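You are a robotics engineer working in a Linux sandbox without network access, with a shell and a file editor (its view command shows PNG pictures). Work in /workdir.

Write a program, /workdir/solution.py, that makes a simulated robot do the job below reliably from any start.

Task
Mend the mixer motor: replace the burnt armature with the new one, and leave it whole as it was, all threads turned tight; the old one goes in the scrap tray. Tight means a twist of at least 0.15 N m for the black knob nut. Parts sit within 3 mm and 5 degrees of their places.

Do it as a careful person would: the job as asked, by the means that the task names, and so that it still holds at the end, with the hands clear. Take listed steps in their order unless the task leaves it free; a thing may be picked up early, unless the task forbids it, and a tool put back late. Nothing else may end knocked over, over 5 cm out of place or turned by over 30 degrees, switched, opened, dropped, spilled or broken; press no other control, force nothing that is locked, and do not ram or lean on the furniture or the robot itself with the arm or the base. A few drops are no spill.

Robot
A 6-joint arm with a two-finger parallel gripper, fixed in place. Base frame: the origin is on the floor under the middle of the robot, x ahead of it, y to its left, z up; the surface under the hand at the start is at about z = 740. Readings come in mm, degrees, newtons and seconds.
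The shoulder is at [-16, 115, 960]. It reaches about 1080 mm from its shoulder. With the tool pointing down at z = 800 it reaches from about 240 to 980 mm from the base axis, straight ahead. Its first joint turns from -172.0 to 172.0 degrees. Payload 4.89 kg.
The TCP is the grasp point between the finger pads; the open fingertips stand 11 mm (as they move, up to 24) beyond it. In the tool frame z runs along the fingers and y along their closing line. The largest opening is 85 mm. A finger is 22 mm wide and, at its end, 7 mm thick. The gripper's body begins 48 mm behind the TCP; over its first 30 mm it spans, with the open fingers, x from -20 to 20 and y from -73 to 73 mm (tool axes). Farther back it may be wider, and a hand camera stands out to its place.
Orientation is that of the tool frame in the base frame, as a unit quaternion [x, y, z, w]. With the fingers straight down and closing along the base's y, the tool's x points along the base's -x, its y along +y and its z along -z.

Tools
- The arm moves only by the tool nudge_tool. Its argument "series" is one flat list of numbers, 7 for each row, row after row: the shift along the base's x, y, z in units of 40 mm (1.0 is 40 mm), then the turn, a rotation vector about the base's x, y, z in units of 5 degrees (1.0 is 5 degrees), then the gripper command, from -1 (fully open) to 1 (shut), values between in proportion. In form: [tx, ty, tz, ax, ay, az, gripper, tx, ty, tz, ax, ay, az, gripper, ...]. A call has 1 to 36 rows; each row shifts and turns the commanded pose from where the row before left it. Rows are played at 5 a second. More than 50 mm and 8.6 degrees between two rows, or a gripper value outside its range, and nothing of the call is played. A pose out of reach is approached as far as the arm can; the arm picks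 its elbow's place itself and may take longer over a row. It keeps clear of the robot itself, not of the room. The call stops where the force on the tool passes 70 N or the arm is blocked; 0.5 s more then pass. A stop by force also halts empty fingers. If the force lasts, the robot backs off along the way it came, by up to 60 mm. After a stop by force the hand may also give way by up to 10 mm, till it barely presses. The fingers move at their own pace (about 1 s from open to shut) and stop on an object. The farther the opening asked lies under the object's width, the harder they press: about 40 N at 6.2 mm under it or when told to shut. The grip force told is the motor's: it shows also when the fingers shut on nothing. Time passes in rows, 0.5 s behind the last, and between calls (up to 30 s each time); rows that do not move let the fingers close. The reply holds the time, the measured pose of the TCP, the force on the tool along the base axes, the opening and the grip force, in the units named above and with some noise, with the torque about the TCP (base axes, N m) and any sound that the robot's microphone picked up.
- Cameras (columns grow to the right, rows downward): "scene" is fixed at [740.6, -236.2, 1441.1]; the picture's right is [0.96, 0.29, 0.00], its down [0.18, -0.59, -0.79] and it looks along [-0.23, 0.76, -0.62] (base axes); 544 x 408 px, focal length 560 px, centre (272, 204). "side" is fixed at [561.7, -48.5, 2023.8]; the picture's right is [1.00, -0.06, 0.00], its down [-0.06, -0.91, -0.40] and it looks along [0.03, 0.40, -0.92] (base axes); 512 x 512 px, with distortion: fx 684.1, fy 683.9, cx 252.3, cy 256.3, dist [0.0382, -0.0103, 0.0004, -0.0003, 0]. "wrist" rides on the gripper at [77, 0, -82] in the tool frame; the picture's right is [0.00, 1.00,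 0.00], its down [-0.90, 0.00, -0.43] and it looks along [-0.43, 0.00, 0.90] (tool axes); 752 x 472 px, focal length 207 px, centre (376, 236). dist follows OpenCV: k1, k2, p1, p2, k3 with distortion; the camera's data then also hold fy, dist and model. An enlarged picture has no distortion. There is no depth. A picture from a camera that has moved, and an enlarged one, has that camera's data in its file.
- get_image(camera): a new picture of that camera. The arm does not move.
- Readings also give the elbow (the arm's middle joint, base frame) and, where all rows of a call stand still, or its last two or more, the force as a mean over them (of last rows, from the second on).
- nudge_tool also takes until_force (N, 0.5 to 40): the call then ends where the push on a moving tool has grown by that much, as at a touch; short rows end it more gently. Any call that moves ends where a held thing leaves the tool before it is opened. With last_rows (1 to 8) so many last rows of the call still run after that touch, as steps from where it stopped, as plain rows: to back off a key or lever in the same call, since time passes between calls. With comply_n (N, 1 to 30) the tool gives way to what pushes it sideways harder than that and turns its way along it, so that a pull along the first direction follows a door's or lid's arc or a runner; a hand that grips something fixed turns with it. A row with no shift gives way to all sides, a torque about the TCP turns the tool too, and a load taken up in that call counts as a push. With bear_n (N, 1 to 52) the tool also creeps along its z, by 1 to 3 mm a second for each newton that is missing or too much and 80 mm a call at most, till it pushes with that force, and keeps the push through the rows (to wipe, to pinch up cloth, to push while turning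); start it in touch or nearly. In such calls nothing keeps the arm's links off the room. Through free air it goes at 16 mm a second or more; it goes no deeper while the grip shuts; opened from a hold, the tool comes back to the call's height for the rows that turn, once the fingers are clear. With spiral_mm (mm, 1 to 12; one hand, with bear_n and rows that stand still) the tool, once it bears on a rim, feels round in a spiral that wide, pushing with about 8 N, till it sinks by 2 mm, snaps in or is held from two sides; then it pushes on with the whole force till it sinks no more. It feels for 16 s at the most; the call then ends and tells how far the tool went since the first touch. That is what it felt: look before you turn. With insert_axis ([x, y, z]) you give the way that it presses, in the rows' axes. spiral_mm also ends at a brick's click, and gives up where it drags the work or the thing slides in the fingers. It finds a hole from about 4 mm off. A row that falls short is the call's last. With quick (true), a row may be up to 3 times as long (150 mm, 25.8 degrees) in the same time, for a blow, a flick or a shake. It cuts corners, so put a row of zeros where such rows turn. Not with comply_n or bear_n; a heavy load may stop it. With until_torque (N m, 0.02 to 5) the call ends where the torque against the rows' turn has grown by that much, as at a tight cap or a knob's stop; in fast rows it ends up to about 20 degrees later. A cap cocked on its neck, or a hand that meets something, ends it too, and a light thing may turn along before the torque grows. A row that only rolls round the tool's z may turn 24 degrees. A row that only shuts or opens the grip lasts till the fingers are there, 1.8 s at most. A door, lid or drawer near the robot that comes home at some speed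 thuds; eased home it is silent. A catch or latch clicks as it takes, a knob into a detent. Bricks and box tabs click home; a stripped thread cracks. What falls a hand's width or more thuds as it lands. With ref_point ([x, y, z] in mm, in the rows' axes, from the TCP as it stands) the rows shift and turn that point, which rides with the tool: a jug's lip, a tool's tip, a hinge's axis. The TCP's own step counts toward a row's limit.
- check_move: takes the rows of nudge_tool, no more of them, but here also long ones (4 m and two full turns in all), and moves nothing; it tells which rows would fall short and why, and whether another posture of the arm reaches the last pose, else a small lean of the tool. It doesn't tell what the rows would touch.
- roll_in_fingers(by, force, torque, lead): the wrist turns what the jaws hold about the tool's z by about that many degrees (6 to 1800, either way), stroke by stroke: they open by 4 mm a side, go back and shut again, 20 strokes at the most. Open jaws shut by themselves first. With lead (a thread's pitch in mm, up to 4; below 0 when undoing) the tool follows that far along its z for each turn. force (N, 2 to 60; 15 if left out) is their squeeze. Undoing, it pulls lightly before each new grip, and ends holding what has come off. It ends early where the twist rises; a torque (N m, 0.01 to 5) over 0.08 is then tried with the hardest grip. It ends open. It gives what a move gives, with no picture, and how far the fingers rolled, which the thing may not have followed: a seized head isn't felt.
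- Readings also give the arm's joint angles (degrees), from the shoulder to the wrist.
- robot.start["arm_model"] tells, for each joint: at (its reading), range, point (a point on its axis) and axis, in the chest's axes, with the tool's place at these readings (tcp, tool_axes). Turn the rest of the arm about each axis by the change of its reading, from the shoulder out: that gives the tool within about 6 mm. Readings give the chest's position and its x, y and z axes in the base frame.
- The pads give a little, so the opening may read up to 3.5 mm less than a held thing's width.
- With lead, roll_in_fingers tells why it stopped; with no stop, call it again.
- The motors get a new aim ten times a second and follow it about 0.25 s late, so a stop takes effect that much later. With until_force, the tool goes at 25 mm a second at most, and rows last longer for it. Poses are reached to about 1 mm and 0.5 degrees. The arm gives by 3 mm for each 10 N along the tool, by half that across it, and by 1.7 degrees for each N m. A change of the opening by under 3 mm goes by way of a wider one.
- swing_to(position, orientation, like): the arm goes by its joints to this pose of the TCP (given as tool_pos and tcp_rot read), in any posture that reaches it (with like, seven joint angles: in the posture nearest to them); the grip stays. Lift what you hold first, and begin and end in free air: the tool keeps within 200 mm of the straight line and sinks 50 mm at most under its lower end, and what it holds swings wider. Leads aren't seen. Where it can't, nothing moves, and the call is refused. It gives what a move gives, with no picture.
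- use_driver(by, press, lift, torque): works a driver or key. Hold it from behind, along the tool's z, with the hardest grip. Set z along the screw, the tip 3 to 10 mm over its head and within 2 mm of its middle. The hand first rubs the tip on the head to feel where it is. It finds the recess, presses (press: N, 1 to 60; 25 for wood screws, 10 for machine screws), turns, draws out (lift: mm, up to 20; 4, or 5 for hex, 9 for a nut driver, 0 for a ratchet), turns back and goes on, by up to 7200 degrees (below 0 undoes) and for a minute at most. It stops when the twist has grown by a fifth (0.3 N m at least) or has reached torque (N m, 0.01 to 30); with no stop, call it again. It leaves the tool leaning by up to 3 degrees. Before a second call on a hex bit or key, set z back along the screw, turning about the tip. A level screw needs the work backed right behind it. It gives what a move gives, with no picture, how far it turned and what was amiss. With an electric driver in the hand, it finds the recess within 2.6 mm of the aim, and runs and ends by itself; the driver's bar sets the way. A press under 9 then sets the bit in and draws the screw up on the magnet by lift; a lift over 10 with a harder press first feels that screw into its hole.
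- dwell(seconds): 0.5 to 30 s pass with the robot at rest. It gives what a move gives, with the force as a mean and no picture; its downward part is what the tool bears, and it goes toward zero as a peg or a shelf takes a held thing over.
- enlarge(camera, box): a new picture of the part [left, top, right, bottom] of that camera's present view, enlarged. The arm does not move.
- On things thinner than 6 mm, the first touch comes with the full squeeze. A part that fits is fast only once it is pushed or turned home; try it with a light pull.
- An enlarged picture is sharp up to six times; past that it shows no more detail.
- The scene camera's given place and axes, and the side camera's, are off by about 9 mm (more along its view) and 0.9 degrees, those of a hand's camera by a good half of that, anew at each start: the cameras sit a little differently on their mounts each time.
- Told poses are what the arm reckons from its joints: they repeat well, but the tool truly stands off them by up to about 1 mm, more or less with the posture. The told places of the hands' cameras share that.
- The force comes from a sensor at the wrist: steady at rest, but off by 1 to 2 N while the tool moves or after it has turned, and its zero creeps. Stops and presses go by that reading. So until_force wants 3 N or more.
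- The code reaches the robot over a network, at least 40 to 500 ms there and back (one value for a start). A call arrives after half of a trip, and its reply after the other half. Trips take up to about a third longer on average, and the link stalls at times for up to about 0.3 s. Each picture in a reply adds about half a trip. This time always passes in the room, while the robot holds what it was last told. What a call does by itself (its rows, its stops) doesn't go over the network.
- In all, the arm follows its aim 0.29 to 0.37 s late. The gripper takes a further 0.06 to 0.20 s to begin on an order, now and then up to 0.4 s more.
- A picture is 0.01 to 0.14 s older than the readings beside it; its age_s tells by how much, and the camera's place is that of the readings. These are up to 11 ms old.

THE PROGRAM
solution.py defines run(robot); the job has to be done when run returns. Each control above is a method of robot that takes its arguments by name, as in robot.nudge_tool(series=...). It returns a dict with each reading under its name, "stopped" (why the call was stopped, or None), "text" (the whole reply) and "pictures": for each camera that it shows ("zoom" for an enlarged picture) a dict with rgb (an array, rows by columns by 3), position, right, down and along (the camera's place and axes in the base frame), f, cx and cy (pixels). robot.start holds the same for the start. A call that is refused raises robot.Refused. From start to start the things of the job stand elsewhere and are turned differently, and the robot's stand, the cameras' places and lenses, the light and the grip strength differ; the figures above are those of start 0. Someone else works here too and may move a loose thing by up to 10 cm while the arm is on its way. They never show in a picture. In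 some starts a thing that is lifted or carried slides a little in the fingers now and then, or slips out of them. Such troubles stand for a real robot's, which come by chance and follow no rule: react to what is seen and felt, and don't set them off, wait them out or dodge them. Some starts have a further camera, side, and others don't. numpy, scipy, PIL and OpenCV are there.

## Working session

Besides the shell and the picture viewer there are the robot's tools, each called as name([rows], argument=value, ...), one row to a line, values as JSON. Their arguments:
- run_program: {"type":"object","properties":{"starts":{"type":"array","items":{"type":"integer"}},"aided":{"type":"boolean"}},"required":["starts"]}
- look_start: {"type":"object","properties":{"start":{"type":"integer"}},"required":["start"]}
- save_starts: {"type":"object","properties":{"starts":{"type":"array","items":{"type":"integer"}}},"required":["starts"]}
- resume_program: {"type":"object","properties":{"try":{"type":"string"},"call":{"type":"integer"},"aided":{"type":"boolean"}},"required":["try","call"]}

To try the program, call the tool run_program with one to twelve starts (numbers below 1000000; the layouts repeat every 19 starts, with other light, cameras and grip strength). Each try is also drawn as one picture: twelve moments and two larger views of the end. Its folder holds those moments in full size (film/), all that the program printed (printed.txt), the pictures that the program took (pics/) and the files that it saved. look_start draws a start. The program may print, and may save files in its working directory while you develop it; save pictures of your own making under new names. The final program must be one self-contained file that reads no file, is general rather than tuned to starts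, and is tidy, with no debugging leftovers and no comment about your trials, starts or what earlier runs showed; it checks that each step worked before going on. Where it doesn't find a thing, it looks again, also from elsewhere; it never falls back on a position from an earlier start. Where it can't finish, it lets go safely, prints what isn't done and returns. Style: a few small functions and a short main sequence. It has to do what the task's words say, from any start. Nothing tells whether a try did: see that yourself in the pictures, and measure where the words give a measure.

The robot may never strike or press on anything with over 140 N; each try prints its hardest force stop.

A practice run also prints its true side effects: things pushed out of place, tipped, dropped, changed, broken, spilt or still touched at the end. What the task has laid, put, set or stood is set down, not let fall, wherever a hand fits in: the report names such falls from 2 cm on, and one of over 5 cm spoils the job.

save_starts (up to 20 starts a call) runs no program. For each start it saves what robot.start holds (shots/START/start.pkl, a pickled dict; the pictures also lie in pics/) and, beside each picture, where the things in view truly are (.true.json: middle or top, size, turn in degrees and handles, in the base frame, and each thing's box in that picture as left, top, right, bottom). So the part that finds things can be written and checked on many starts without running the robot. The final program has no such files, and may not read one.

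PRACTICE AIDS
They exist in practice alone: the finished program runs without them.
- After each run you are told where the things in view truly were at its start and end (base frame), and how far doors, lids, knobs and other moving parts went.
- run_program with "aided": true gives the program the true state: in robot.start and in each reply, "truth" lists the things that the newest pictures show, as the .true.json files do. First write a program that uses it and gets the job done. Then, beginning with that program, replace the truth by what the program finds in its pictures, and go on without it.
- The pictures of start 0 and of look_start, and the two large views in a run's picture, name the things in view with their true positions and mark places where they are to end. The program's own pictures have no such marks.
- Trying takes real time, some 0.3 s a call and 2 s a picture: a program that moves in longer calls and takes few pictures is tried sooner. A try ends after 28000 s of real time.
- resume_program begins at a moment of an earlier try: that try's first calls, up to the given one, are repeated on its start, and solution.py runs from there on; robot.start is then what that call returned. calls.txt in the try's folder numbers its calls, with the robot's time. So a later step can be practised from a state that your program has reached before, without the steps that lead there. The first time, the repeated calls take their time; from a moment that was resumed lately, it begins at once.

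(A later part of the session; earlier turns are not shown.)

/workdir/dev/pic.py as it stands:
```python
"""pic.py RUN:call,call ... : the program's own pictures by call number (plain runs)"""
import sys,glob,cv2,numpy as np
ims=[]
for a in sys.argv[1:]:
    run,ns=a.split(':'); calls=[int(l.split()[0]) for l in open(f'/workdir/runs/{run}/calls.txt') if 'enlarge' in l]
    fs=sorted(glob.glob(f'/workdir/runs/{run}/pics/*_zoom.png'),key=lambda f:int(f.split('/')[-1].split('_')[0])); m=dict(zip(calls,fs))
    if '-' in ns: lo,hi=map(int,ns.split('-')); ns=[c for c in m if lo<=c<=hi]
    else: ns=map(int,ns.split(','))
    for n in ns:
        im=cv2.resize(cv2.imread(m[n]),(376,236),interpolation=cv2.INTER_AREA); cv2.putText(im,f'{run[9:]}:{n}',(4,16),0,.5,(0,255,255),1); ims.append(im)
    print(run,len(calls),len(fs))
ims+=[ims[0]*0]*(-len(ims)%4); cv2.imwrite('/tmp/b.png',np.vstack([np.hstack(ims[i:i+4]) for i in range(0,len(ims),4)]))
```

View /tmp/b.png

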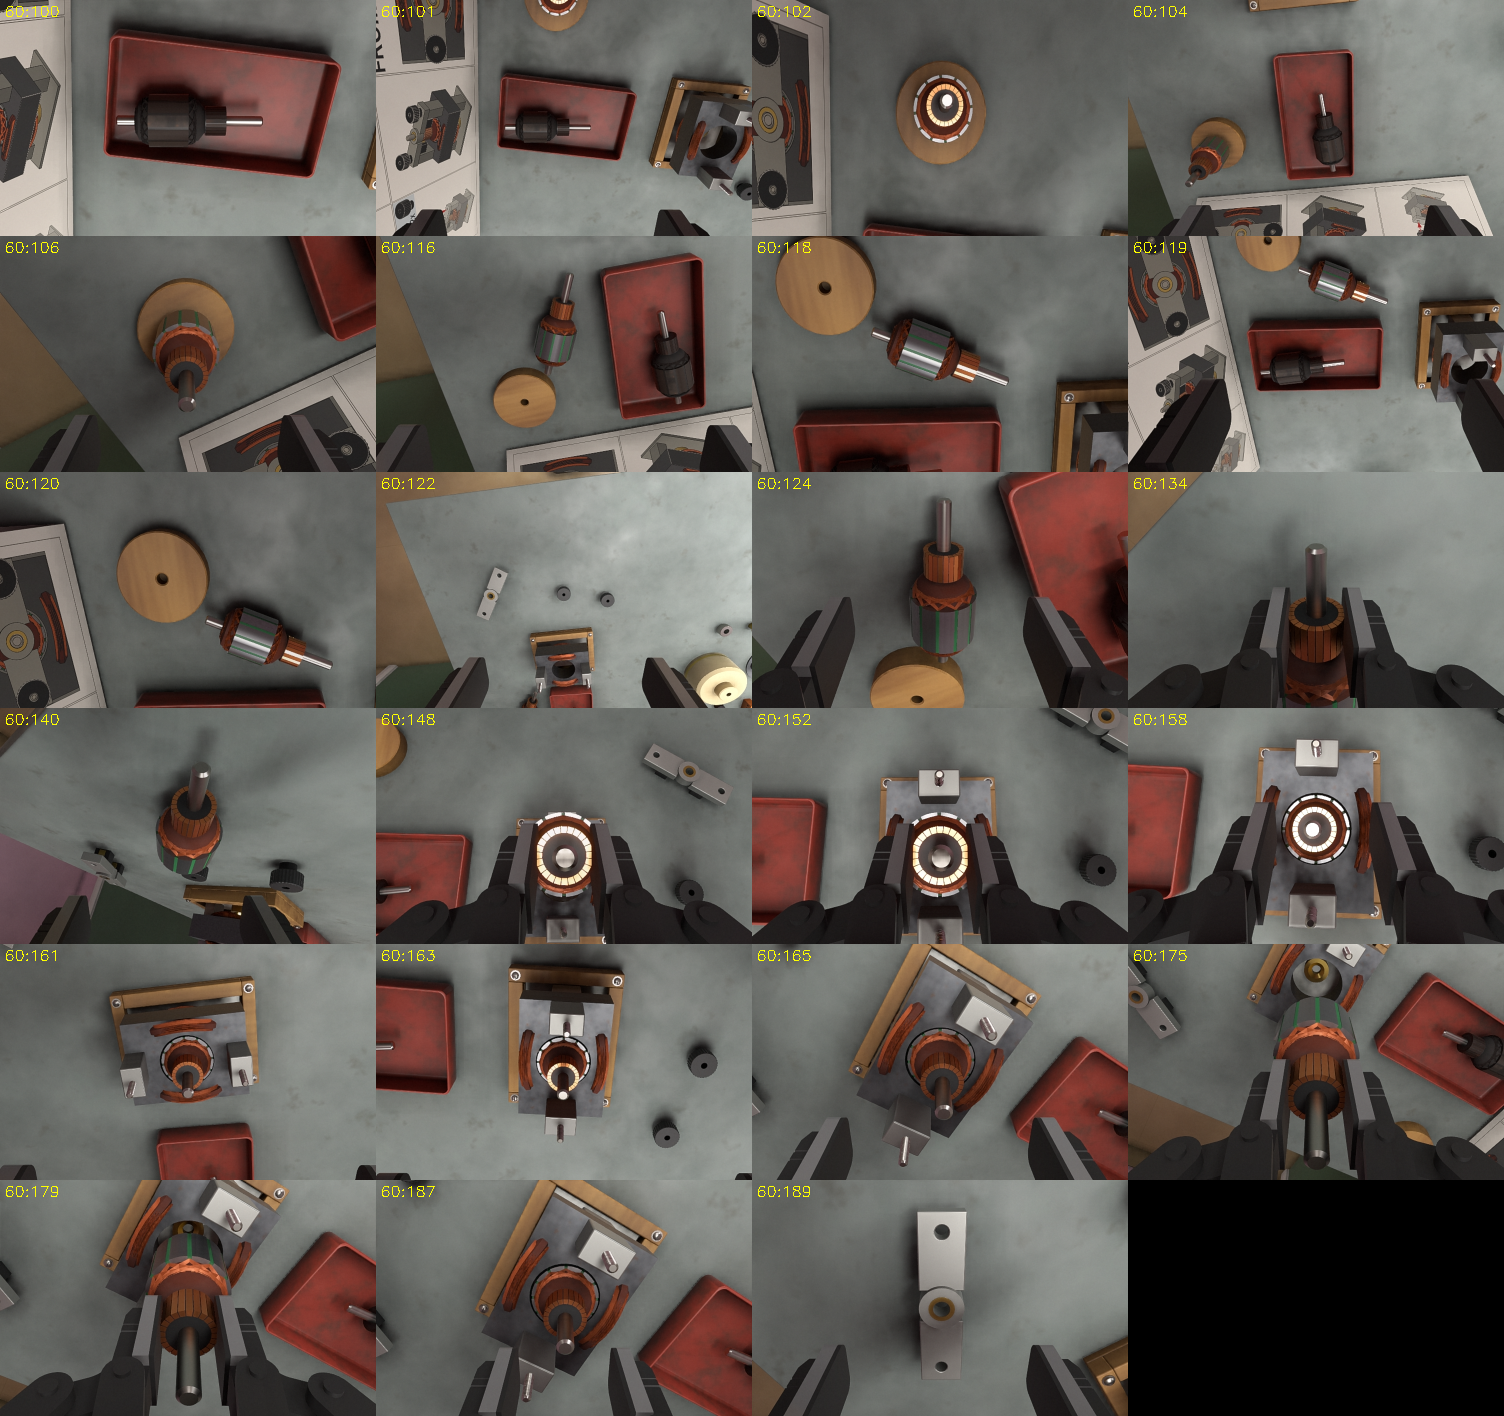

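run_program(starts=[69,70,71,72,73,74,75,123456,234567,345678,456789,567890])

```text
start 69: the program ran to its end; ended at 1879 s after 475 calls; force stops 0; side effects: none; picture: runs/026_start69/film.png
truly, at the start (base frame, mm): new armature middle [730.0, 695.0, 803.0], turned -62.0 degrees; bearing bridge middle [539.0, 595.0, 837.0], turned -45.0 degrees; black knob nut middle [511.0, 624.0, 858.0], turned -45.0 degrees; black knob nut middle [567.0, 567.0, 858.0], turned -45.0 degrees; burnt armature middle [539.0, 595.0, 807.0], turned -45.0 degrees; mixer scrap top [479.0, 763.0, 744.0], turned -68.0 degrees
truly, at the end (base frame, mm): new armature middle [730.0, 695.0, 803.0], turned -62.0 degrees; bearing bridge middle [539.0, 595.0, 837.0], turned -45.0 degrees; black knob nut middle [500.0, 493.0, 752.0], turned -168.0 degrees; black knob nut middle [458.0, 494.0, 750.0], turned -172.0 degrees; burnt armature middle [539.0, 595.0, 807.0], turned -45.0 degrees; mixer scrap top [479.0, 763.0, 744.0], turned -68.0 degrees; mixer motor frame middle [539.0, 595.0, 802.0], turned -45.0 degrees; scrap tray middle [479.0, 763.0, 755.0], turned -68.0 degrees; armature stand middle [730.0, 695.0, 749.0], turned -62.0 degrees; canopy middle [383.0, 885.0, 774.0], turned -45.0 degrees; lock nut middle [298.0, 815.0, 747.0], turned -45.0 degrees
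Trouble in 'park the knob nut': stopped in row 20: the held thing left the tool; the commanded pose is now the measured one
Trouble in 'park the knob nut': stopped in row 8: the held thing left the tool; the commanded pose is now the measured one
Trouble in 'park the knob nut': the knob nut is not to be seen
Trouble in 'park the knob nut': the knob nut is not to be seen
Not done: park the knob nut
Not done: park the bearing bridge
Not done: scrap the burnt armature
Not done: mount the new armature
Not done: mount the bearing bridge
Not done: mount the knob nut
Not done: mount the knob nut

start 70: the program ran to its end; ended at 1133 s after 219 calls; force stops 0; side effects: none; picture: runs/026_start70/film.png
truly, at the start (base frame, mm): new armature middle [781.0, 490.0, 803.0], turned -24.0 degrees; bearing bridge middle [680.0, 454.0, 837.0], turned -45.0 degrees; black knob nut middle [652.0, 483.0, 858.0], turned -45.0 degrees; black knob nut middle [708.0, 426.0, 858.0], turned -45.0 degrees; burnt armature middle [680.0, 454.0, 807.0], turned -45.0 degrees; mixer scrap top [728.0, 629.0, 744.0], turned -40.0 degrees; mixer motor frame middle [680.0, 454.0, 802.0], turned -45.0 degrees
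truly, at the end (base frame, mm): new armature middle [680.0, 454.0, 807.0], turned -59.0 degrees; bearing bridge middle [680.0, 454.0, 837.0], turned -45.0 degrees; black knob nut middle [652.0, 483.0, 858.0], turned 88.0 degrees; black knob nut middle [708.0, 426.0, 858.0], turned 120.0 degrees; burnt armature middle [728.0, 619.0, 763.0], turned -43.0 degrees; mixer scrap top [728.0, 629.0, 744.0], turned -40.0 degrees; mixer motor frame middle [680.0, 454.0, 802.0], turned -45.0 degrees; armature stand middle [781.0, 490.0, 749.0], turned -24.0 degrees; scrap tray middle [728.0, 629.0, 755.0], turned -40.0 degrees; canopy middle [524.0, 744.0, 774.0], turned -45.0 degrees; lock nut middle [440.0, 673.0, 747.0], turned -45.0 degrees

start 71: the program ran to its end; ended at 1116 s after 223 calls; force stops 0; side effects: none; picture: runs/026_start71/film.png
truly, at the start (base frame, mm): new armature middle [749.0, 356.0, 803.0], turned -53.0 degrees; bearing bridge middle [574.0, 348.0, 837.0], turned -45.0 degrees; black knob nut middle [546.0, 376.0, 858.0], turned -45.0 degrees; black knob nut middle [602.0, 320.0, 858.0], turned -45.0 degrees; burnt armature middle [574.0, 348.0, 807.0], turned -45.0 degrees; mixer scrap top [560.0, 551.0, 744.0], turned -39.0 degrees; thumb nut middle [253.0, 648.0, 752.0], turned -45.0 degrees; thumb nut middle [214.0, 687.0, 752.0], turned -45.0 degrees; thumb nut middle [293.0, 608.0, 752.0], turned -45.0 degrees; lock nut middle [334.0, 567.0, 747.0], turned -45.0 degrees; capacitor carrier middle [316.0, 726.0, 748.0], turned -45.0 degrees; canopy middle [419.0, 638.0, 774.0], turned -45.0 degrees; bottom cover middle [192.0, 856.0, 771.0], turned -45.0 degrees
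truly, at the end (base frame, mm): new armature middle [574.0, 348.0, 807.0], turned -89.0 degrees; bearing bridge middle [574.0, 348.0, 837.0], turned -45.0 degrees; black knob nut middle [545.0, 376.0, 858.0], turned 93.0 degrees; black knob nut middle [602.0, 320.0, 858.0], turned -56.0 degrees; burnt armature middle [561.0, 548.0, 763.0], turned -39.0 degrees; mixer scrap top [560.0, 551.0, 744.0], turned -39.0 degrees; mixer motor frame middle [574.0, 348.0, 802.0], turned -45.0 degrees; armature stand middle [749.0, 356.0, 749.0], turned -53.0 degrees; scrap tray middle [560.0, 551.0, 755.0], turned -39.0 degrees; canopy middle [419.0, 638.0, 774.0], turned -45.0 degrees; lock nut middle [334.0, 567.0, 747.0], turned -45.0 degrees

start 72: the program ran to its end; ended at 1149 s after 221 calls; force stops 0; side effects: none; picture: runs/026_start72/film.png
truly, at the start (base frame, mm): new armature middle [652.0, 345.0, 803.0], turned -43.0 degrees; bearing bridge middle [503.0, 348.0, 837.0], turned -45.0 degrees; black knob nut middle [475.0, 376.0, 858.0], turned -45.0 degrees; black knob nut middle [532.0, 320.0, 858.0], turned -45.0 degrees; burnt armature middle [503.0, 348.0, 807.0], turned -45.0 degrees; mixer scrap top [568.0, 507.0, 744.0], turned -46.0 degrees; canopy middle [348.0, 638.0, 774.0], turned -45.0 degrees; lock nut middle [263.0, 567.0, 747.0], turned -45.0 degrees; thumb nut middle [222.0, 608.0, 752.0], turned -45.0 degrees; thumb nut middle [182.0, 648.0, 752.0], turned -45.0 degrees; mixer motor frame middle [503.0, 348.0, 802.0], turned -45.0 degrees; thumb nut middle [143.0, 687.0, 752.0], turned -45.0 degrees
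truly, at the end (base frame, mm): new armature middle [504.0, 348.0, 807.0], turned -71.0 degrees; bearing bridge middle [504.0, 348.0, 837.0], turned -46.0 degrees; black knob nut middle [476.0, 376.0, 858.0], turned -65.0 degrees; black knob nut middle [532.0, 319.0, 858.0], turned -82.0 degrees; burnt armature middle [561.0, 507.0, 763.0], turned -43.0 degrees; mixer scrap top [568.0, 507.0, 744.0], turned -46.0 degrees; mixer motor frame middle [504.0, 348.0, 802.0], turned -45.0 degrees; armature stand middle [652.0, 345.0, 749.0], turned -43.0 degrees; scrap tray middle [568.0, 507.0, 755.0], turned -46.0 degrees; canopy middle [348.0, 638.0, 774.0], turned -45.0 degrees; lock nut middle [263.0, 567.0, 747.0], turned -45.0 degrees

start 73: the program ran to its end; ended at 1125 s after 224 calls; force stops 0; side effects: none; picture: runs/026_start73/film.png
truly, at the start (base frame, mm): new armature middle [804.0, 409.0, 803.0], turned -60.0 degrees; bearing bridge middle [645.0, 489.0, 837.0], turned -45.0 degrees; black knob nut middle [617.0, 518.0, 858.0], turned -45.0 degrees; black knob nut middle [673.0, 461.0, 858.0], turned -45.0 degrees; burnt armature middle [645.0, 489.0, 807.0], turned -45.0 degrees; mixer scrap top [634.0, 719.0, 744.0], turned -41.0 degrees
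truly, at the end (base frame, mm): new armature middle [644.0, 489.0, 807.0], turned -90.0 degrees; bearing bridge middle [645.0, 490.0, 837.0], turned -45.0 degrees; black knob nut middle [616.0, 518.0, 858.0], turned 110.0 degrees; black knob nut middle [673.0, 461.0, 858.0], turned 115.0 degrees; burnt armature middle [625.0, 716.0, 763.0], turned -40.0 degrees; mixer scrap top [634.0, 719.0, 744.0], turned -41.0 degrees; mixer motor frame middle [644.0, 489.0, 802.0], turned -45.0 degrees; armature stand middle [804.0, 409.0, 749.0], turned -60.0 degrees; scrap tray middle [634.0, 719.0, 755.0], turned -41.0 degrees; canopy middle [489.0, 779.0, 774.0], turned -45.0 degrees; lock nut middle [404.0, 709.0, 747.0], turned -45.0 degrees

start 74: the program ran to its end; ended at 1200 s after 250 calls; force stops 0; side effects: none; picture: runs/026_start74/film.png
truly, at the start (base frame, mm): new armature middle [709.0, 614.0, 803.0], turned -81.0 degrees; bearing bridge middle [539.0, 525.0, 837.0], turned -45.0 degrees; black knob nut middle [511.0, 553.0, 858.0], turned -45.0 degrees; black knob nut middle [567.0, 496.0, 858.0], turned -45.0 degrees; burnt armature middle [539.0, 525.0, 807.0], turned -45.0 degrees; mixer scrap top [466.0, 689.0, 744.0], turned 141.0 degrees; lock nut middle [298.0, 744.0, 747.0], turned -45.0 degrees; thumb nut middle [257.0, 785.0, 752.0], turned -45.0 degrees; thumb nut middle [218.0, 824.0, 752.0], turned -45.0 degrees; thumb nut middle [178.0, 864.0, 752.0], turned -45.0 degrees; canopy middle [383.0, 815.0, 774.0], turned -45.0 degrees; scrap tray middle [466.0, 689.0, 755.0], turned 141.0 degrees
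truly, at the end (base frame, mm): new armature middle [538.0, 525.0, 807.0], turned -126.0 degrees; bearing bridge middle [538.0, 525.0, 837.0], turned -45.0 degrees; black knob nut middle [510.0, 553.0, 858.0], turned 102.0 degrees; black knob nut middle [566.0, 496.0, 858.0], turned 110.0 degrees; burnt armature middle [460.0, 688.0, 763.0], turned -38.0 degrees; mixer scrap top [466.0, 689.0, 744.0], turned 141.0 degrees; mixer motor frame middle [538.0, 525.0, 802.0], turned -45.0 degrees; scrap tray middle [466.0, 689.0, 755.0], turned 141.0 degrees; armature stand middle [709.0, 614.0, 749.0], turned -81.0 degrees; canopy middle [383.0, 815.0, 774.0], turned -45.0 degrees; lock nut middle [298.0, 744.0, 747.0], turned -45.0 degrees
Trouble in 'mount the bearing bridge': the fingers did not get the bearing bridge

start 75: the program ran to its end; ended at 1069 s after 217 calls; force stops 0; side effects: none; picture: runs/026_start75/film.png
truly, at the start (base frame, mm): new armature middle [774.0, 406.0, 803.0], turned -82.0 degrees; bearing bridge middle [539.0, 383.0, 837.0], turned -45.0 degrees; black knob nut middle [511.0, 412.0, 858.0], turned -45.0 degrees; black knob nut middle [567.0, 355.0, 858.0], turned -45.0 degrees; burnt armature middle [539.0, 383.0, 807.0], turned -45.0 degrees; mixer scrap top [554.0, 576.0, 744.0], turned -27.0 degrees; mixer motor frame middle [539.0, 383.0, 802.0], turned -45.0 degrees; lock nut middle [298.0, 602.0, 747.0], turned -45.0 degrees; canopy middle [383.0, 673.0, 774.0], turned -45.0 degrees; scrap tray middle [554.0, 576.0, 755.0], turned -27.0 degrees; thumb nut middle [257.0, 643.0, 752.0], turned -45.0 degrees
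truly, at the end (base frame, mm): new armature middle [538.0, 383.0, 807.0], turned -113.0 degrees; bearing bridge middle [539.0, 383.0, 837.0], turned -45.0 degrees; black knob nut middle [510.0, 412.0, 858.0], turned 102.0 degrees; black knob nut middle [567.0, 355.0, 858.0], turned -88.0 degrees; burnt armature middle [564.0, 565.0, 763.0], turned -28.0 degrees; mixer scrap top [554.0, 576.0, 744.0], turned -27.0 degrees; mixer motor frame middle [538.0, 383.0, 802.0], turned -45.0 degrees; scrap tray middle [554.0, 576.0, 755.0], turned -27.0 degrees; armature stand middle [774.0, 406.0, 749.0], turned -82.0 degrees; canopy middle [383.0, 673.0, 774.0], turned -45.0 degrees; lock nut middle [298.0, 602.0, 747.0], turned -45.0 degrees

start 123456: the program ran to its end; ended at 1175 s after 212 calls; force stops 0; side effects: none; picture: runs/026_start123456/film.png
truly, at the start (base frame, mm): new armature middle [782.0, 490.0, 803.0], turned -24.0 degrees; bearing bridge middle [680.0, 454.0, 837.0], turned -45.0 degrees; black knob nut middle [652.0, 482.0, 858.0], turned -45.0 degrees; black knob nut middle [709.0, 426.0, 858.0], turned -45.0 degrees; burnt armature middle [680.0, 454.0, 807.0], turned -45.0 degrees; mixer scrap top [728.0, 628.0, 744.0], turned -40.0 degrees; mixer motor frame middle [680.0, 454.0, 802.0], turned -45.0 degrees
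truly, at the end (base frame, mm): new armature middle [680.0, 454.0, 807.0], turned -61.0 degrees; bearing bridge middle [681.0, 454.0, 837.0], turned -45.0 degrees; black knob nut middle [652.0, 483.0, 858.0], turned 95.0 degrees; black knob nut middle [708.0, 425.0, 858.0], turned -71.0 degrees; burnt armature middle [728.0, 619.0, 763.0], turned -40.0 degrees; mixer scrap top [728.0, 628.0, 744.0], turned -40.0 degrees; mixer motor frame middle [680.0, 454.0, 802.0], turned -46.0 degrees; armature stand middle [782.0, 490.0, 749.0], turned -24.0 degrees; scrap tray middle [728.0, 628.0, 755.0], turned -40.0 degrees; canopy middle [525.0, 744.0, 774.0], turned -45.0 degrees; lock nut middle [440.0, 673.0, 747.0], turned -45.0 degrees

start 234567: the program ran to its end; ended at 1168 s after 216 calls; force stops 0; side effects: none; picture: runs/026_start234567/film.png
truly, at the start (base frame, mm): new armature middle [730.0, 695.0, 803.0], turned -62.0 degrees; bearing bridge middle [539.0, 596.0, 837.0], turned -45.0 degrees; black knob nut middle [510.0, 624.0, 858.0], turned -45.0 degrees; black knob nut middle [567.0, 567.0, 858.0], turned -45.0 degrees; burnt armature middle [539.0, 596.0, 807.0], turned -45.0 degrees; mixer scrap top [479.0, 763.0, 744.0], turned -68.0 degrees; mixer motor frame middle [539.0, 596.0, 802.0], turned -45.0 degrees
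truly, at the end (base frame, mm): new armature middle [539.0, 595.0, 807.0], turned -128.0 degrees; bearing bridge middle [539.0, 595.0, 837.0], turned -45.0 degrees; black knob nut middle [510.0, 623.0, 858.0], turned 114.0 degrees; black knob nut middle [567.0, 567.0, 858.0], turned 103.0 degrees; burnt armature middle [470.0, 765.0, 763.0], turned -67.0 degrees; mixer scrap top [479.0, 763.0, 744.0], turned -68.0 degrees; mixer motor frame middle [538.0, 595.0, 802.0], turned -45.0 degrees; scrap tray middle [479.0, 763.0, 755.0], turned -68.0 degrees; armature stand middle [730.0, 695.0, 749.0], turned -62.0 degrees; canopy middle [383.0, 885.0, 774.0], turned -45.0 degrees; lock nut middle [298.0, 815.0, 747.0], turned -45.0 degrees

start 345678: the program ran to its end; ended at 1202 s after 229 calls; force stops 0; side effects: none; picture: runs/026_start345678/film.png
truly, at the start (base frame, mm): new armature middle [787.0, 470.0, 803.0], turned -31.0 degrees; bearing bridge middle [539.0, 454.0, 837.0], turned -45.0 degrees; black knob nut middle [511.0, 482.0, 858.0], turned -45.0 degrees; black knob nut middle [567.0, 426.0, 858.0], turned -45.0 degrees; burnt armature middle [539.0, 454.0, 807.0], turned -45.0 degrees; mixer scrap top [612.0, 600.0, 744.0], turned -87.0 degrees; lock nut middle [298.0, 673.0, 747.0], turned -45.0 degrees; thumb nut middle [257.0, 714.0, 752.0], turned -45.0 degrees; thumb nut middle [218.0, 754.0, 752.0], turned -45.0 degrees; canopy middle [383.0, 744.0, 774.0], turned -45.0 degrees; thumb nut middle [178.0, 793.0, 752.0], turned -45.0 degrees; mixer motor frame middle [539.0, 454.0, 802.0], turned -45.0 degrees; capacitor carrier middle [281.0, 832.0, 748.0], turned -45.0 degrees
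truly, at the end (base frame, mm): new armature middle [539.0, 454.0, 807.0], turned -65.0 degrees; bearing bridge middle [539.0, 454.0, 837.0], turned -45.0 degrees; black knob nut middle [510.0, 482.0, 858.0], turned 64.0 degrees; black knob nut middle [567.0, 425.0, 858.0], turned 105.0 degrees; burnt armature middle [605.0, 594.0, 763.0], turned -90.0 degrees; mixer scrap top [612.0, 600.0, 744.0], turned -87.0 degrees; mixer motor frame middle [539.0, 454.0, 802.0], turned -45.0 degrees; scrap tray middle [612.0, 600.0, 755.0], turned -87.0 degrees; armature stand middle [787.0, 470.0, 749.0], turned -31.0 degrees; canopy middle [383.0, 744.0, 774.0], turned -45.0 degrees; lock nut middle [298.0, 673.0, 747.0], turned -45.0 degrees
Trouble in 'mount the knob nut': the fingers did not get the knob nut

start 456789: the program ran to its end; ended at 1110 s after 218 calls; force stops 0; side effects: none; picture: runs/026_start456789/film.png
truly, at the start (base frame, mm): new armature middle [771.0, 429.0, 803.0], turned -58.0 degrees; bearing bridge middle [539.0, 454.0, 837.0], turned -45.0 degrees; black knob nut middle [510.0, 482.0, 858.0], turned -45.0 degrees; black knob nut middle [567.0, 426.0, 858.0], turned -45.0 degrees; burnt armature middle [539.0, 454.0, 807.0], turned -45.0 degrees; mixer scrap top [632.0, 601.0, 744.0], turned 28.0 degrees
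truly, at the end (base frame, mm): new armature middle [539.0, 454.0, 807.0], turned -89.0 degrees; bearing bridge middle [539.0, 454.0, 837.0], turned -46.0 degrees; black knob nut middle [511.0, 482.0, 858.0], turned 88.0 degrees; black knob nut middle [567.0, 425.0, 858.0], turned 107.0 degrees; burnt armature middle [640.0, 598.0, 763.0], turned 27.0 degrees; mixer scrap top [632.0, 601.0, 744.0], turned 28.0 degrees; mixer motor frame middle [539.0, 454.0, 802.0], turned -45.0 degrees; scrap tray middle [632.0, 601.0, 755.0], turned 28.0 degrees; armature stand middle [771.0, 429.0, 749.0], turned -58.0 degrees; canopy middle [383.0, 744.0, 774.0], turned -45.0 degrees; lock nut middle [298.0, 673.0, 747.0], turned -45.0 degrees

start 567890: the program ran to its end; ended at 1157 s after 222 calls; force stops 0; side effects: none; picture: runs/026_start567890/film.png
truly, at the start (base frame, mm): new armature middle [774.0, 406.0, 803.0], turned -82.0 degrees; bearing bridge middle [539.0, 383.0, 837.0], turned -45.0 degrees; black knob nut middle [511.0, 412.0, 858.0], turned -45.0 degrees; black knob nut middle [567.0, 355.0, 858.0], turned -45.0 degrees; burnt armature middle [539.0, 383.0, 807.0], turned -45.0 degrees; mixer scrap top [554.0, 576.0, 744.0], turned -27.0 degrees; mixer motor frame middle [539.0, 383.0, 802.0], turned -45.0 degrees; scrap tray middle [554.0, 576.0, 755.0], turned -27.0 degrees
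truly, at the end (base frame, mm): new armature middle [538.0, 383.0, 807.0], turned -116.0 degrees; bearing bridge middle [538.0, 383.0, 837.0], turned -45.0 degrees; black knob nut middle [510.0, 412.0, 858.0], turned 103.0 degrees; black knob nut middle [567.0, 355.0, 858.0], turned -59.0 degrees; burnt armature middle [555.0, 573.0, 763.0], turned -26.0 degrees; mixer scrap top [554.0, 576.0, 744.0], turned -27.0 degrees; mixer motor frame middle [538.0, 383.0, 802.0], turned -45.0 degrees; scrap tray middle [554.0, 576.0, 755.0], turned -27.0 degrees; armature stand middle [774.0, 406.0, 749.0], turned -82.0 degrees; canopy middle [383.0, 673.0, 774.0], turned -45.0 degrees; lock nut middle [298.0, 602.0, 747.0], turned -45.0 degrees
```

```bash
cd /workdir; python dev/pic.py 026_start69:50-110
```

```text
026_start69 320 320
```

View /tmp/b.png

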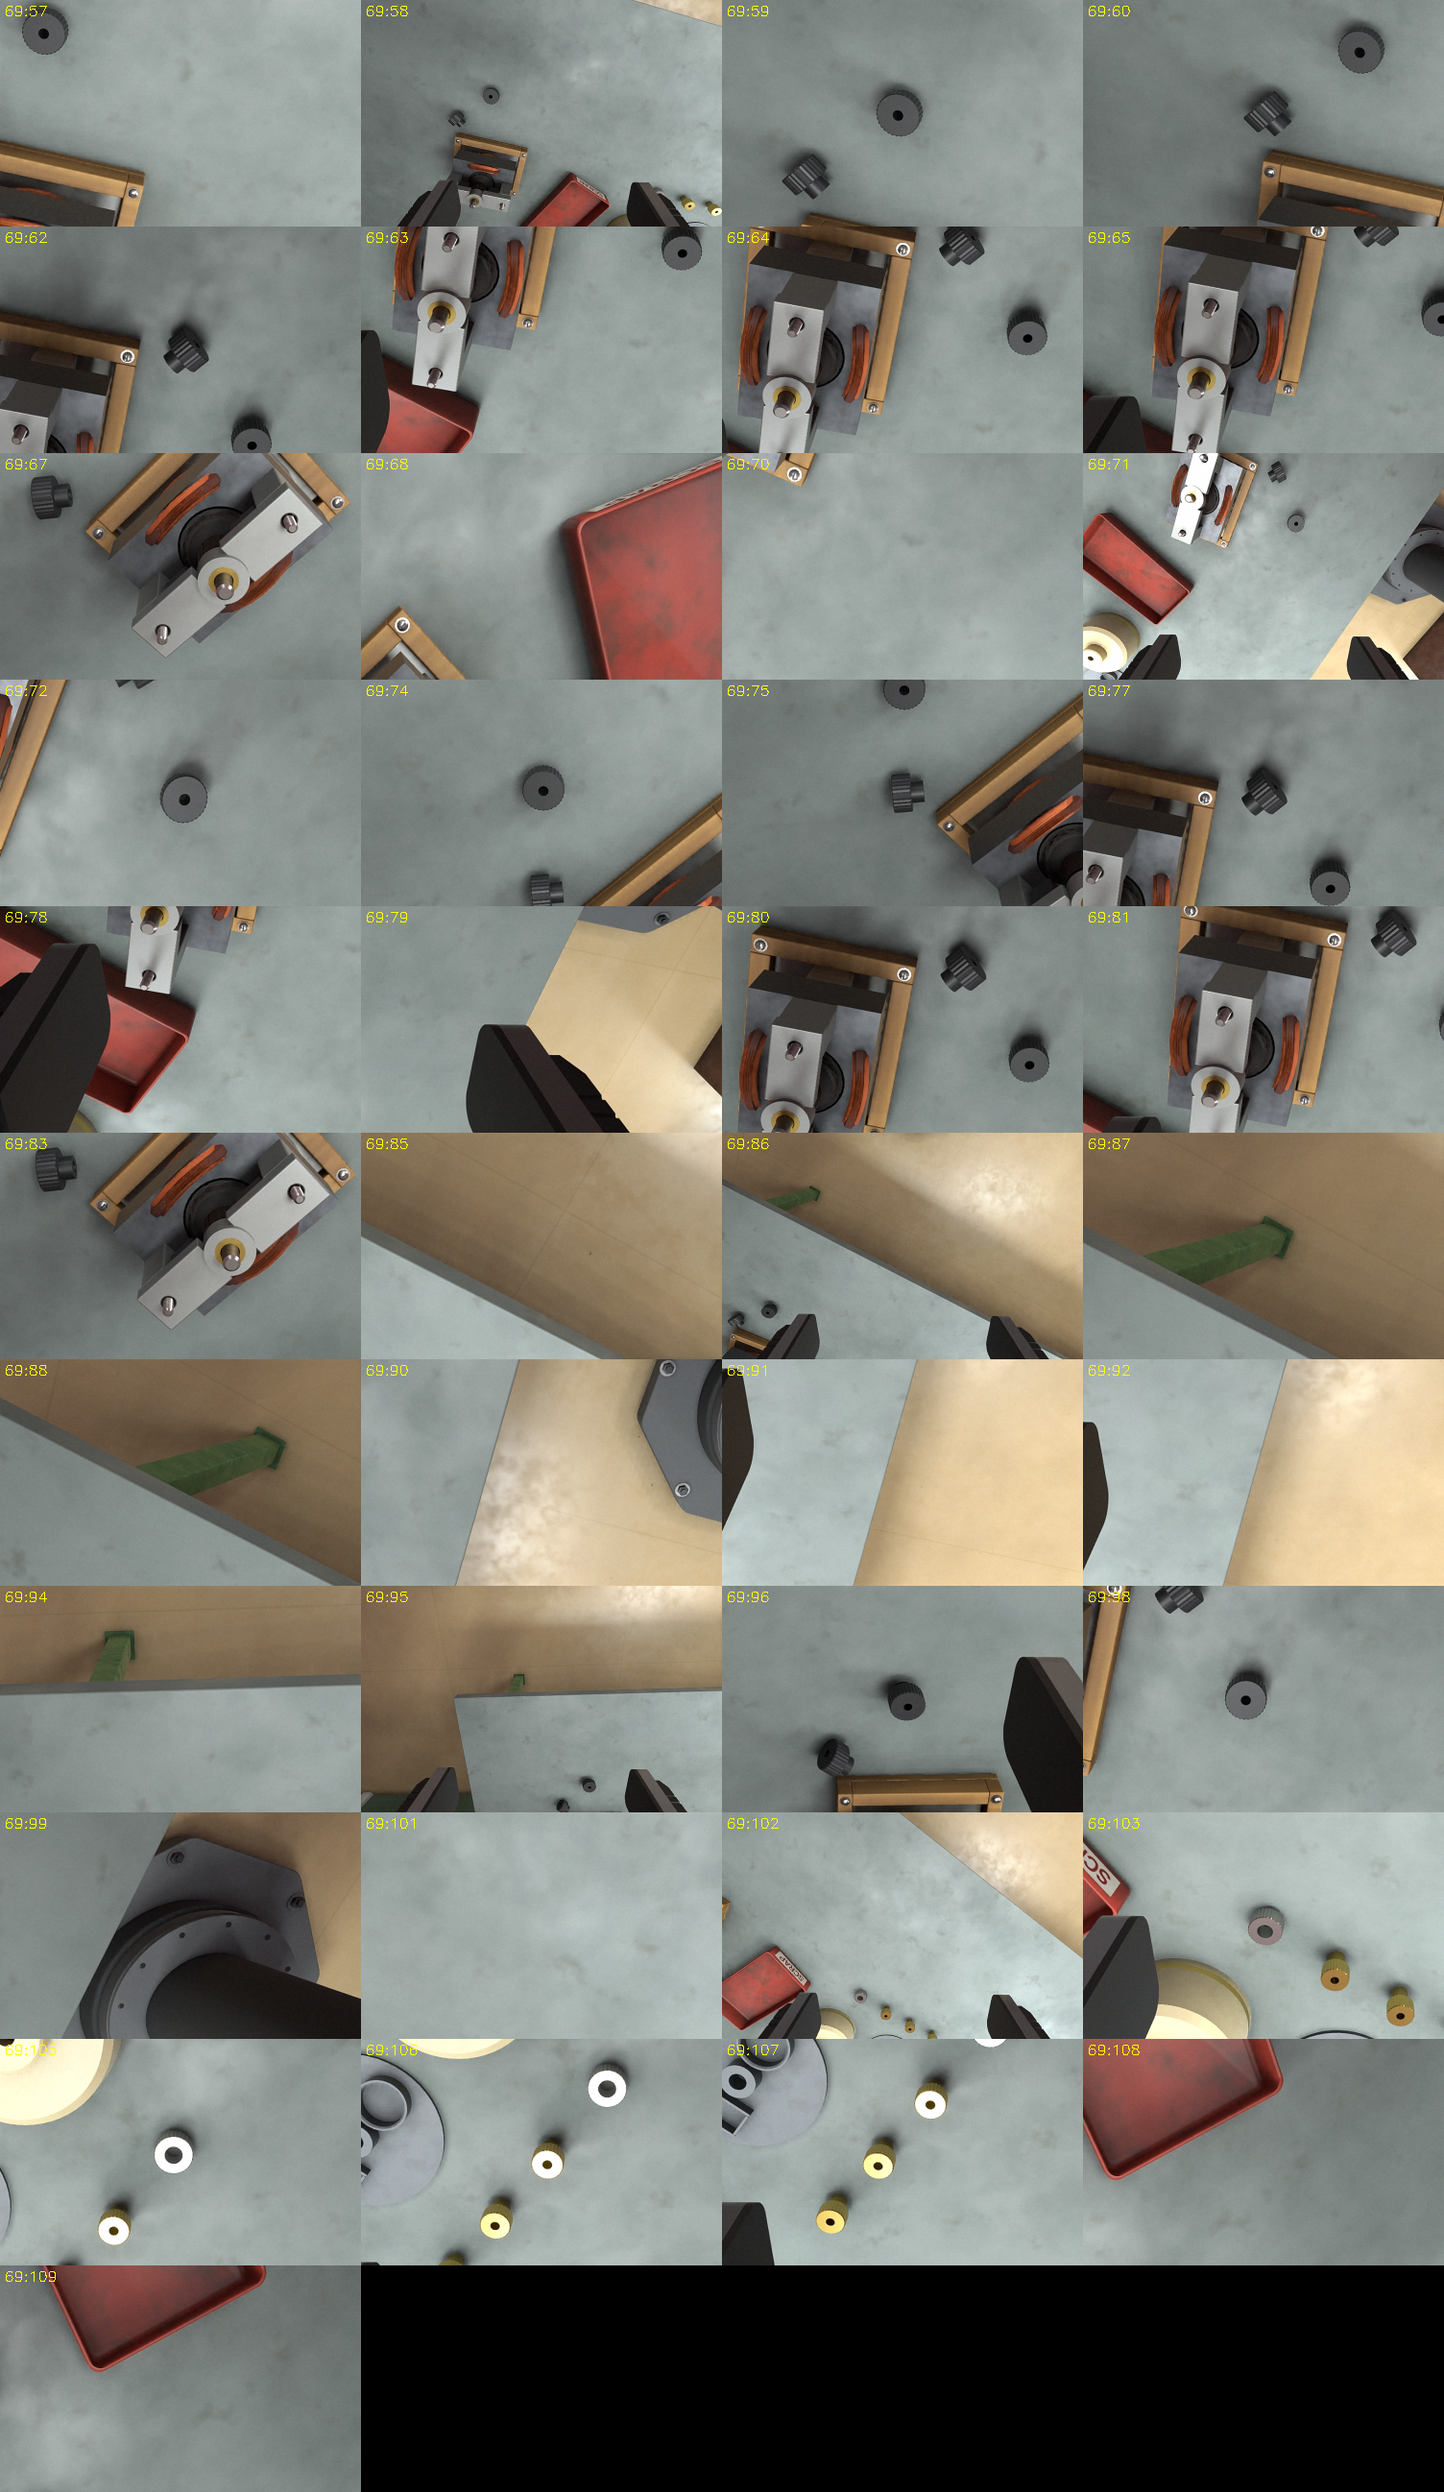

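```bash
cd /workdir && cmp solution.py dev/solution_v3.py && wc -l src/*.py && cat src/bench.py
```

```text
  114 src/arm.py
  199 src/bench.py
  134 src/geom.py
  429 src/job.py
  119 src/things.py
  218 src/vision.py
 1213 total


# ---------------------------------------------------------------- finding things and getting about

ON_A_LEVEL, AT_ANY_HEIGHT = (5, 5, 0, 0, 0, 5), (5, 5, 6, 0, 0, 5)  # freedoms of a fit
ON_ITS_SEAT, IN_THE_FINGERS, ANYHOW = (2, 2, 5, 0, 0, 2), (3, 0.5, 3, 0.5, 5, 0.5), (9, 9, 3, 12, 12, 12)
LIKE = 0.55  # the share of a thing's edges that a picture has to bear out


def best_places(thing, poses):
    """The thing's middle at the first few poses that lie well apart."""
    places = []
    for place in (moved(pose, thing.centre) for pose in poses):
        if all(norm((place - other)[:2]) > 30 for other in places):
            places.append(place)
    return places[:6]


def resting(thing, place, tilts):
    """The poses, at these tilts, in which the thing touches the table with its middle over the place."""
    poses, step = [], min(20, 600 / thing.radius)
    for tilt in tilts:
        for yaw in np.arange(0, 360 if norm(tilt) % 180 else step if thing.is_round else 180, step):
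            pose = turn(Z * yaw) @ turn(tilt) @ shift(-thing.centre)
            poses.append(shift(on_table(place) - Z * moved(pose, thing.skin)[:, 2].min()) @ pose)
    return poses


def guess_poses(part, views, middle, others):
    """The best looking ways, and the best at each tilt, in which the part can lie in line with the middle."""
    sight, step = middle - views[0].pose[:3, 3], 1.5 + part.radius / 40
    slope, heights = sight / sight[2], np.arange(0, 130, 2.5 * step)
    poses = [shift(slope * [1, 1, 0] * (moved(pose, part.centre) - middle)[2]) @ pose
             for pose in resting(part, middle, part.tilts)]
    borne = clearance(middle + np.outer(TABLE + heights - middle[2], slope), others) < 0.7 * part.radius
    offsets = np.vstack([grid(12 + 0.3 * part.radius, step) + height * slope for height in heights[borne]])
    found = [pose for pose in search([part], views, poses, offsets, step) if part.has_room(pose, others, 5)]
    return found[:8] + list({tuple(pose[2, :3].round(2)): pose for pose in reversed(found)}.values())


def make_out(part, views, middle, others):
    """Whether the views show the part, lying anyhow, in line with the middle. One view leaves its depth unsure."""
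    guesses = guess_poses(part, views, middle, others) + [part.pose] * (len(views) - 1)
    if not guesses:
        return False
    swayed = [pose @ shift(part.centre) @ turn(by) @ shift(-part.centre) for pose in guesses for by in ball(6, 4)]
    guesses += search([part], views, swayed, ball(7.5, 1.5), 1.2)[:8]
    least, give = (1.15 * LIKE, 4) if len(views) > 1 else (0.9 * LIKE, 15)
    return (recognise([part], views, others, guesses, ANYHOW, views[0].pose) > least
            and part.has_room(part.pose, others, give) and all(off_colour(part, view, others) < 0.45 for view in views))


def on_table(point):
    return np.r_[point[:2], TABLE]


class Bench:
    """The arm, the things whose places are known, and the one in the hand with its pose there."""

    def __init__(self, robot):
        self.robot, self.arm, self.camera = robot, Arm(robot), robot.start["pictures"]["wrist"]
        self.told_mount, self.mount = inverse(self.arm.pose) @ told_pose(self.camera), np.eye(4)
        self.things, self.held, self.in_hand, self.troubled = [], None, None, False

    @property
    def holding(self):
        return self.held is not None and self.arm.pinching and abs(self.arm.gap - self.held.width) < 3.5

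    def others(self, *things):
        """All known things but these; a held one is where the hand has taken it."""
        if self.held:
            self.held.pose = self.arm.pose @ self.in_hand
        return [thing for thing in self.things if thing not in things]

    def hold(self, thing, in_hand):
        self.held, self.in_hand, self.troubled = thing, in_hand, False

    def let_go(self):
        if self.held:
            self.held.pose, self.held = self.arm.pose @ self.in_hand, None

    def look(self, point, half):
        """The hand camera's view of this far round the point."""
        camera = self.camera
        x, y, depth = moved(inverse(self.arm.pose @ self.told_mount @ self.mount), point)
        size, scale = camera["rgb"].shape[1::-1], camera["f"] / max(depth, 50)
        middle = np.clip([x * scale + camera["cx"], y * scale + camera["cy"]], 0, size)
        box = np.clip(middle + np.array([[-1], [1]]) * max(half * scale, 36), 0, size).astype(int)
        picture = self.robot.enlarge(camera="wrist", box=box.ravel().tolist())["pictures"]["zoom"]
        return View(picture, self.mount, make_hand(told_pose(picture) @ inverse(self.told_mount), self.arm.gap, False))

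    def hop(self, goal):
        """Go to a pose, rising over whatever stands on the way."""
        arm = self.arm
        body = hand_skin(round(max(arm.gap, arm.opening)))
        if self.held:
            body = np.vstack([body, moved(self.in_hand, self.held.skin)])
        poses, heights = [arm.aim] + arm.path(arm.aim, goal, 20), []
        obstacles = [(thing.middle, moved(thing.pose, thing.skin)) for thing in self.others(self.held)]
        for pose in poses:
            points = moved(pose, body)
            floor = np.full(len(points), TABLE + (25 if self.held else 135))
            for middle, skin in obstacles:
                over = norm((points - middle)[:, :2], axis=1) < norm((skin - middle)[:, :2], axis=1).max() + 30
                floor[over] = np.maximum(floor[over], skin[:, 2].max() + 12)
            heights.append(pose[2, 3] + max(0, (floor - points[:, 2]).max()))
        heights = np.minimum(np.maximum.accumulate(heights), np.maximum.accumulate(heights[::-1])[::-1])
        way = [shift(Z * (height - pose[2, 3])) @ pose for pose, height in zip(poses, heights)]
        arm.go(*way, goal, step=25 if self.held else 45)

    def hover(self, point, side=0):
        """Go high over the point, or as near to that as the arm reaches."""
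        out = (point - self.arm.base) * [1, 1, 0]
        self.arm.opening = self.arm.opening if self.held else 85
        for distance in np.arange(np.clip(norm(out), 450, 900), 300, -30):
            position = on_table(self.arm.base) + distance * unit(out) + 300 * Z
            pose = hand_pose(position, bearing(out) + side) @ shift(50 * X)
            if self.arm.reaches(pose):
                return self.hop(pose)

    def glimpse(self, things):
        """The places where the scene camera seems to show the things."""
        picture = self.robot.get_image(camera="scene")["pictures"]["scene"]
        view = View(picture, np.eye(4), make_hand(self.arm.pose, self.arm.gap))
        along, eye = view.pose[:3, 2:].T
        middle, offsets = eye + along * (TABLE - eye[2]) / along[2], grid(700, 7)
        offsets = offsets[norm(middle + offsets - on_table(self.arm.base), axis=1) < 1100]
        offsets = offsets[view.shows(middle + offsets, [])]
        return best_places(things[0], search(things, [view], resting(things[0], middle, things[0].tilts), offsets, 7))

    def find(self, things, near=None):
        """Look from above for things that belong together: round where they were, then elsewhere."""
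        first = things[0]
        for place, side in self.outlooks(things, first.middle if near is None else near):
            self.hover(place, side)
            if any(self.confirm(things, spot) for spot in self.scan(things, place)):
                self.things += [thing for thing in things if thing not in self.things]
                return
        raise Lost(f"the {first.name} is not to be seen")

    def outlooks(self, things, near):
        """Places to look round, each with the side to look from."""
        out = unit((near - self.arm.base) * [1, 1, 0])
        yield from ((near, 0), (near, 100))
        yield from ((on_table(near + 250 * moved(turn(Z * angle), out)), 0) for angle in (150, -150, 90, -90))
        yield near, -100
        yield from ((place, 0) for place in self.glimpse(things))

    def scan(self, things, place):
        """The place, the things' haunts under it, and where round it the hand camera seems to show them."""
        first, others, offsets = things[0], self.others(*things), grid(200, 4)
        yield from [place] + [haunt for haunt in first.haunts[-2:] if norm((haunt - place)[:2]) < 40]
        if first.holds:
            raised = np.vstack([offsets + height * Z for height in (30, 65, 105)])
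            offsets = np.vstack([offsets, raised[clearance(on_table(place) + raised, others) < 25]])
        view, alike = self.look(on_table(place), 190), [it for it in others if it.holds or GREY in it.colours]
        poses = search(things, [view], resting(first, place, first.tilts), offsets, 4, alike)
        yield from best_places(first, [pose for pose in poses if not first.holds or first.has_room(pose, others, 9)])

    def confirm(self, things, middle):
        """Whether a close look bears out that the things are about here; a part must show from two sides."""
        first, was, others = things[0], things[0].pose, self.others(*things)
        views = [self.look(middle, first.radius + (35 if first.holds else 60))]
        if not first.holds:
            guesses = search(things, views, resting(first, middle, first.tilts), grid(55, 2), 2)[:5]
            seen = recognise(things, views, others, guesses, AT_ANY_HEIGHT) > 1.2 * LIKE
            put(things, shift((TABLE - first.pose[2, 3]) * Z) @ first.pose)
            fit(things, views, others, ON_A_LEVEL)
        elif seen := make_out(first, views, middle, others):
            self.hover(first.middle, 100 if self.arm.wrist_turn(self.arm.aim) > -50 else -50)
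            seen = make_out(first, views + [self.look(first.middle, first.radius + 35)], first.middle, others)
        put(things, first.pose @ turn(180 * Z * (first.pose[:3, 0] @ was[:3, 0] < 0)) if seen else was)
        return seen

    def check(self, thing, freedom=ON_A_LEVEL):
        """Whether the thing is about where it is thought to be; if so, its pose is brought up to date."""
        was, view = thing.pose, self.look(thing.middle, thing.radius + 15)
        guesses = [was] + search([thing], [view], [was], grid(12, 1), 1)
        if recognise([thing], [view], self.others(thing), guesses, freedom) > LIKE:
            return True
        thing.pose = was
        return False

    def check_hand(self, target=None):
        """Whether the held thing shows; if so, how it sits and where its target stands are brought up to date."""
        thing = self.held
        if not self.holding:
            raise Mishap(f"the {thing.name} has slipped out")
        view, others = self.look(moved(self.arm.pose, 35 * Z), 55), self.others(thing)
        tool = view.hand.pose
        thing.pose, pads = tool @ self.in_hand, tool @ shift(PADS * Z)
        poses = [pads @ turn(Y * angle) @ inverse(pads) @ thing.pose for angle in range(-60, 61, 4)]
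        guesses = [thing.pose] + search([thing], [view], poses, grid(22, 1, tool[:3, 0], tool[:3, 2]), 1)[:8]
        if recognise([thing], [view], others, guesses, IN_THE_FINGERS, tool) < LIKE:
            return False
        self.in_hand = inverse(tool) @ thing.pose
        if target:
            fit([target], [view], self.others(target), (1, 1, 0, 0, 0, 1), reach=6)
        return True
```

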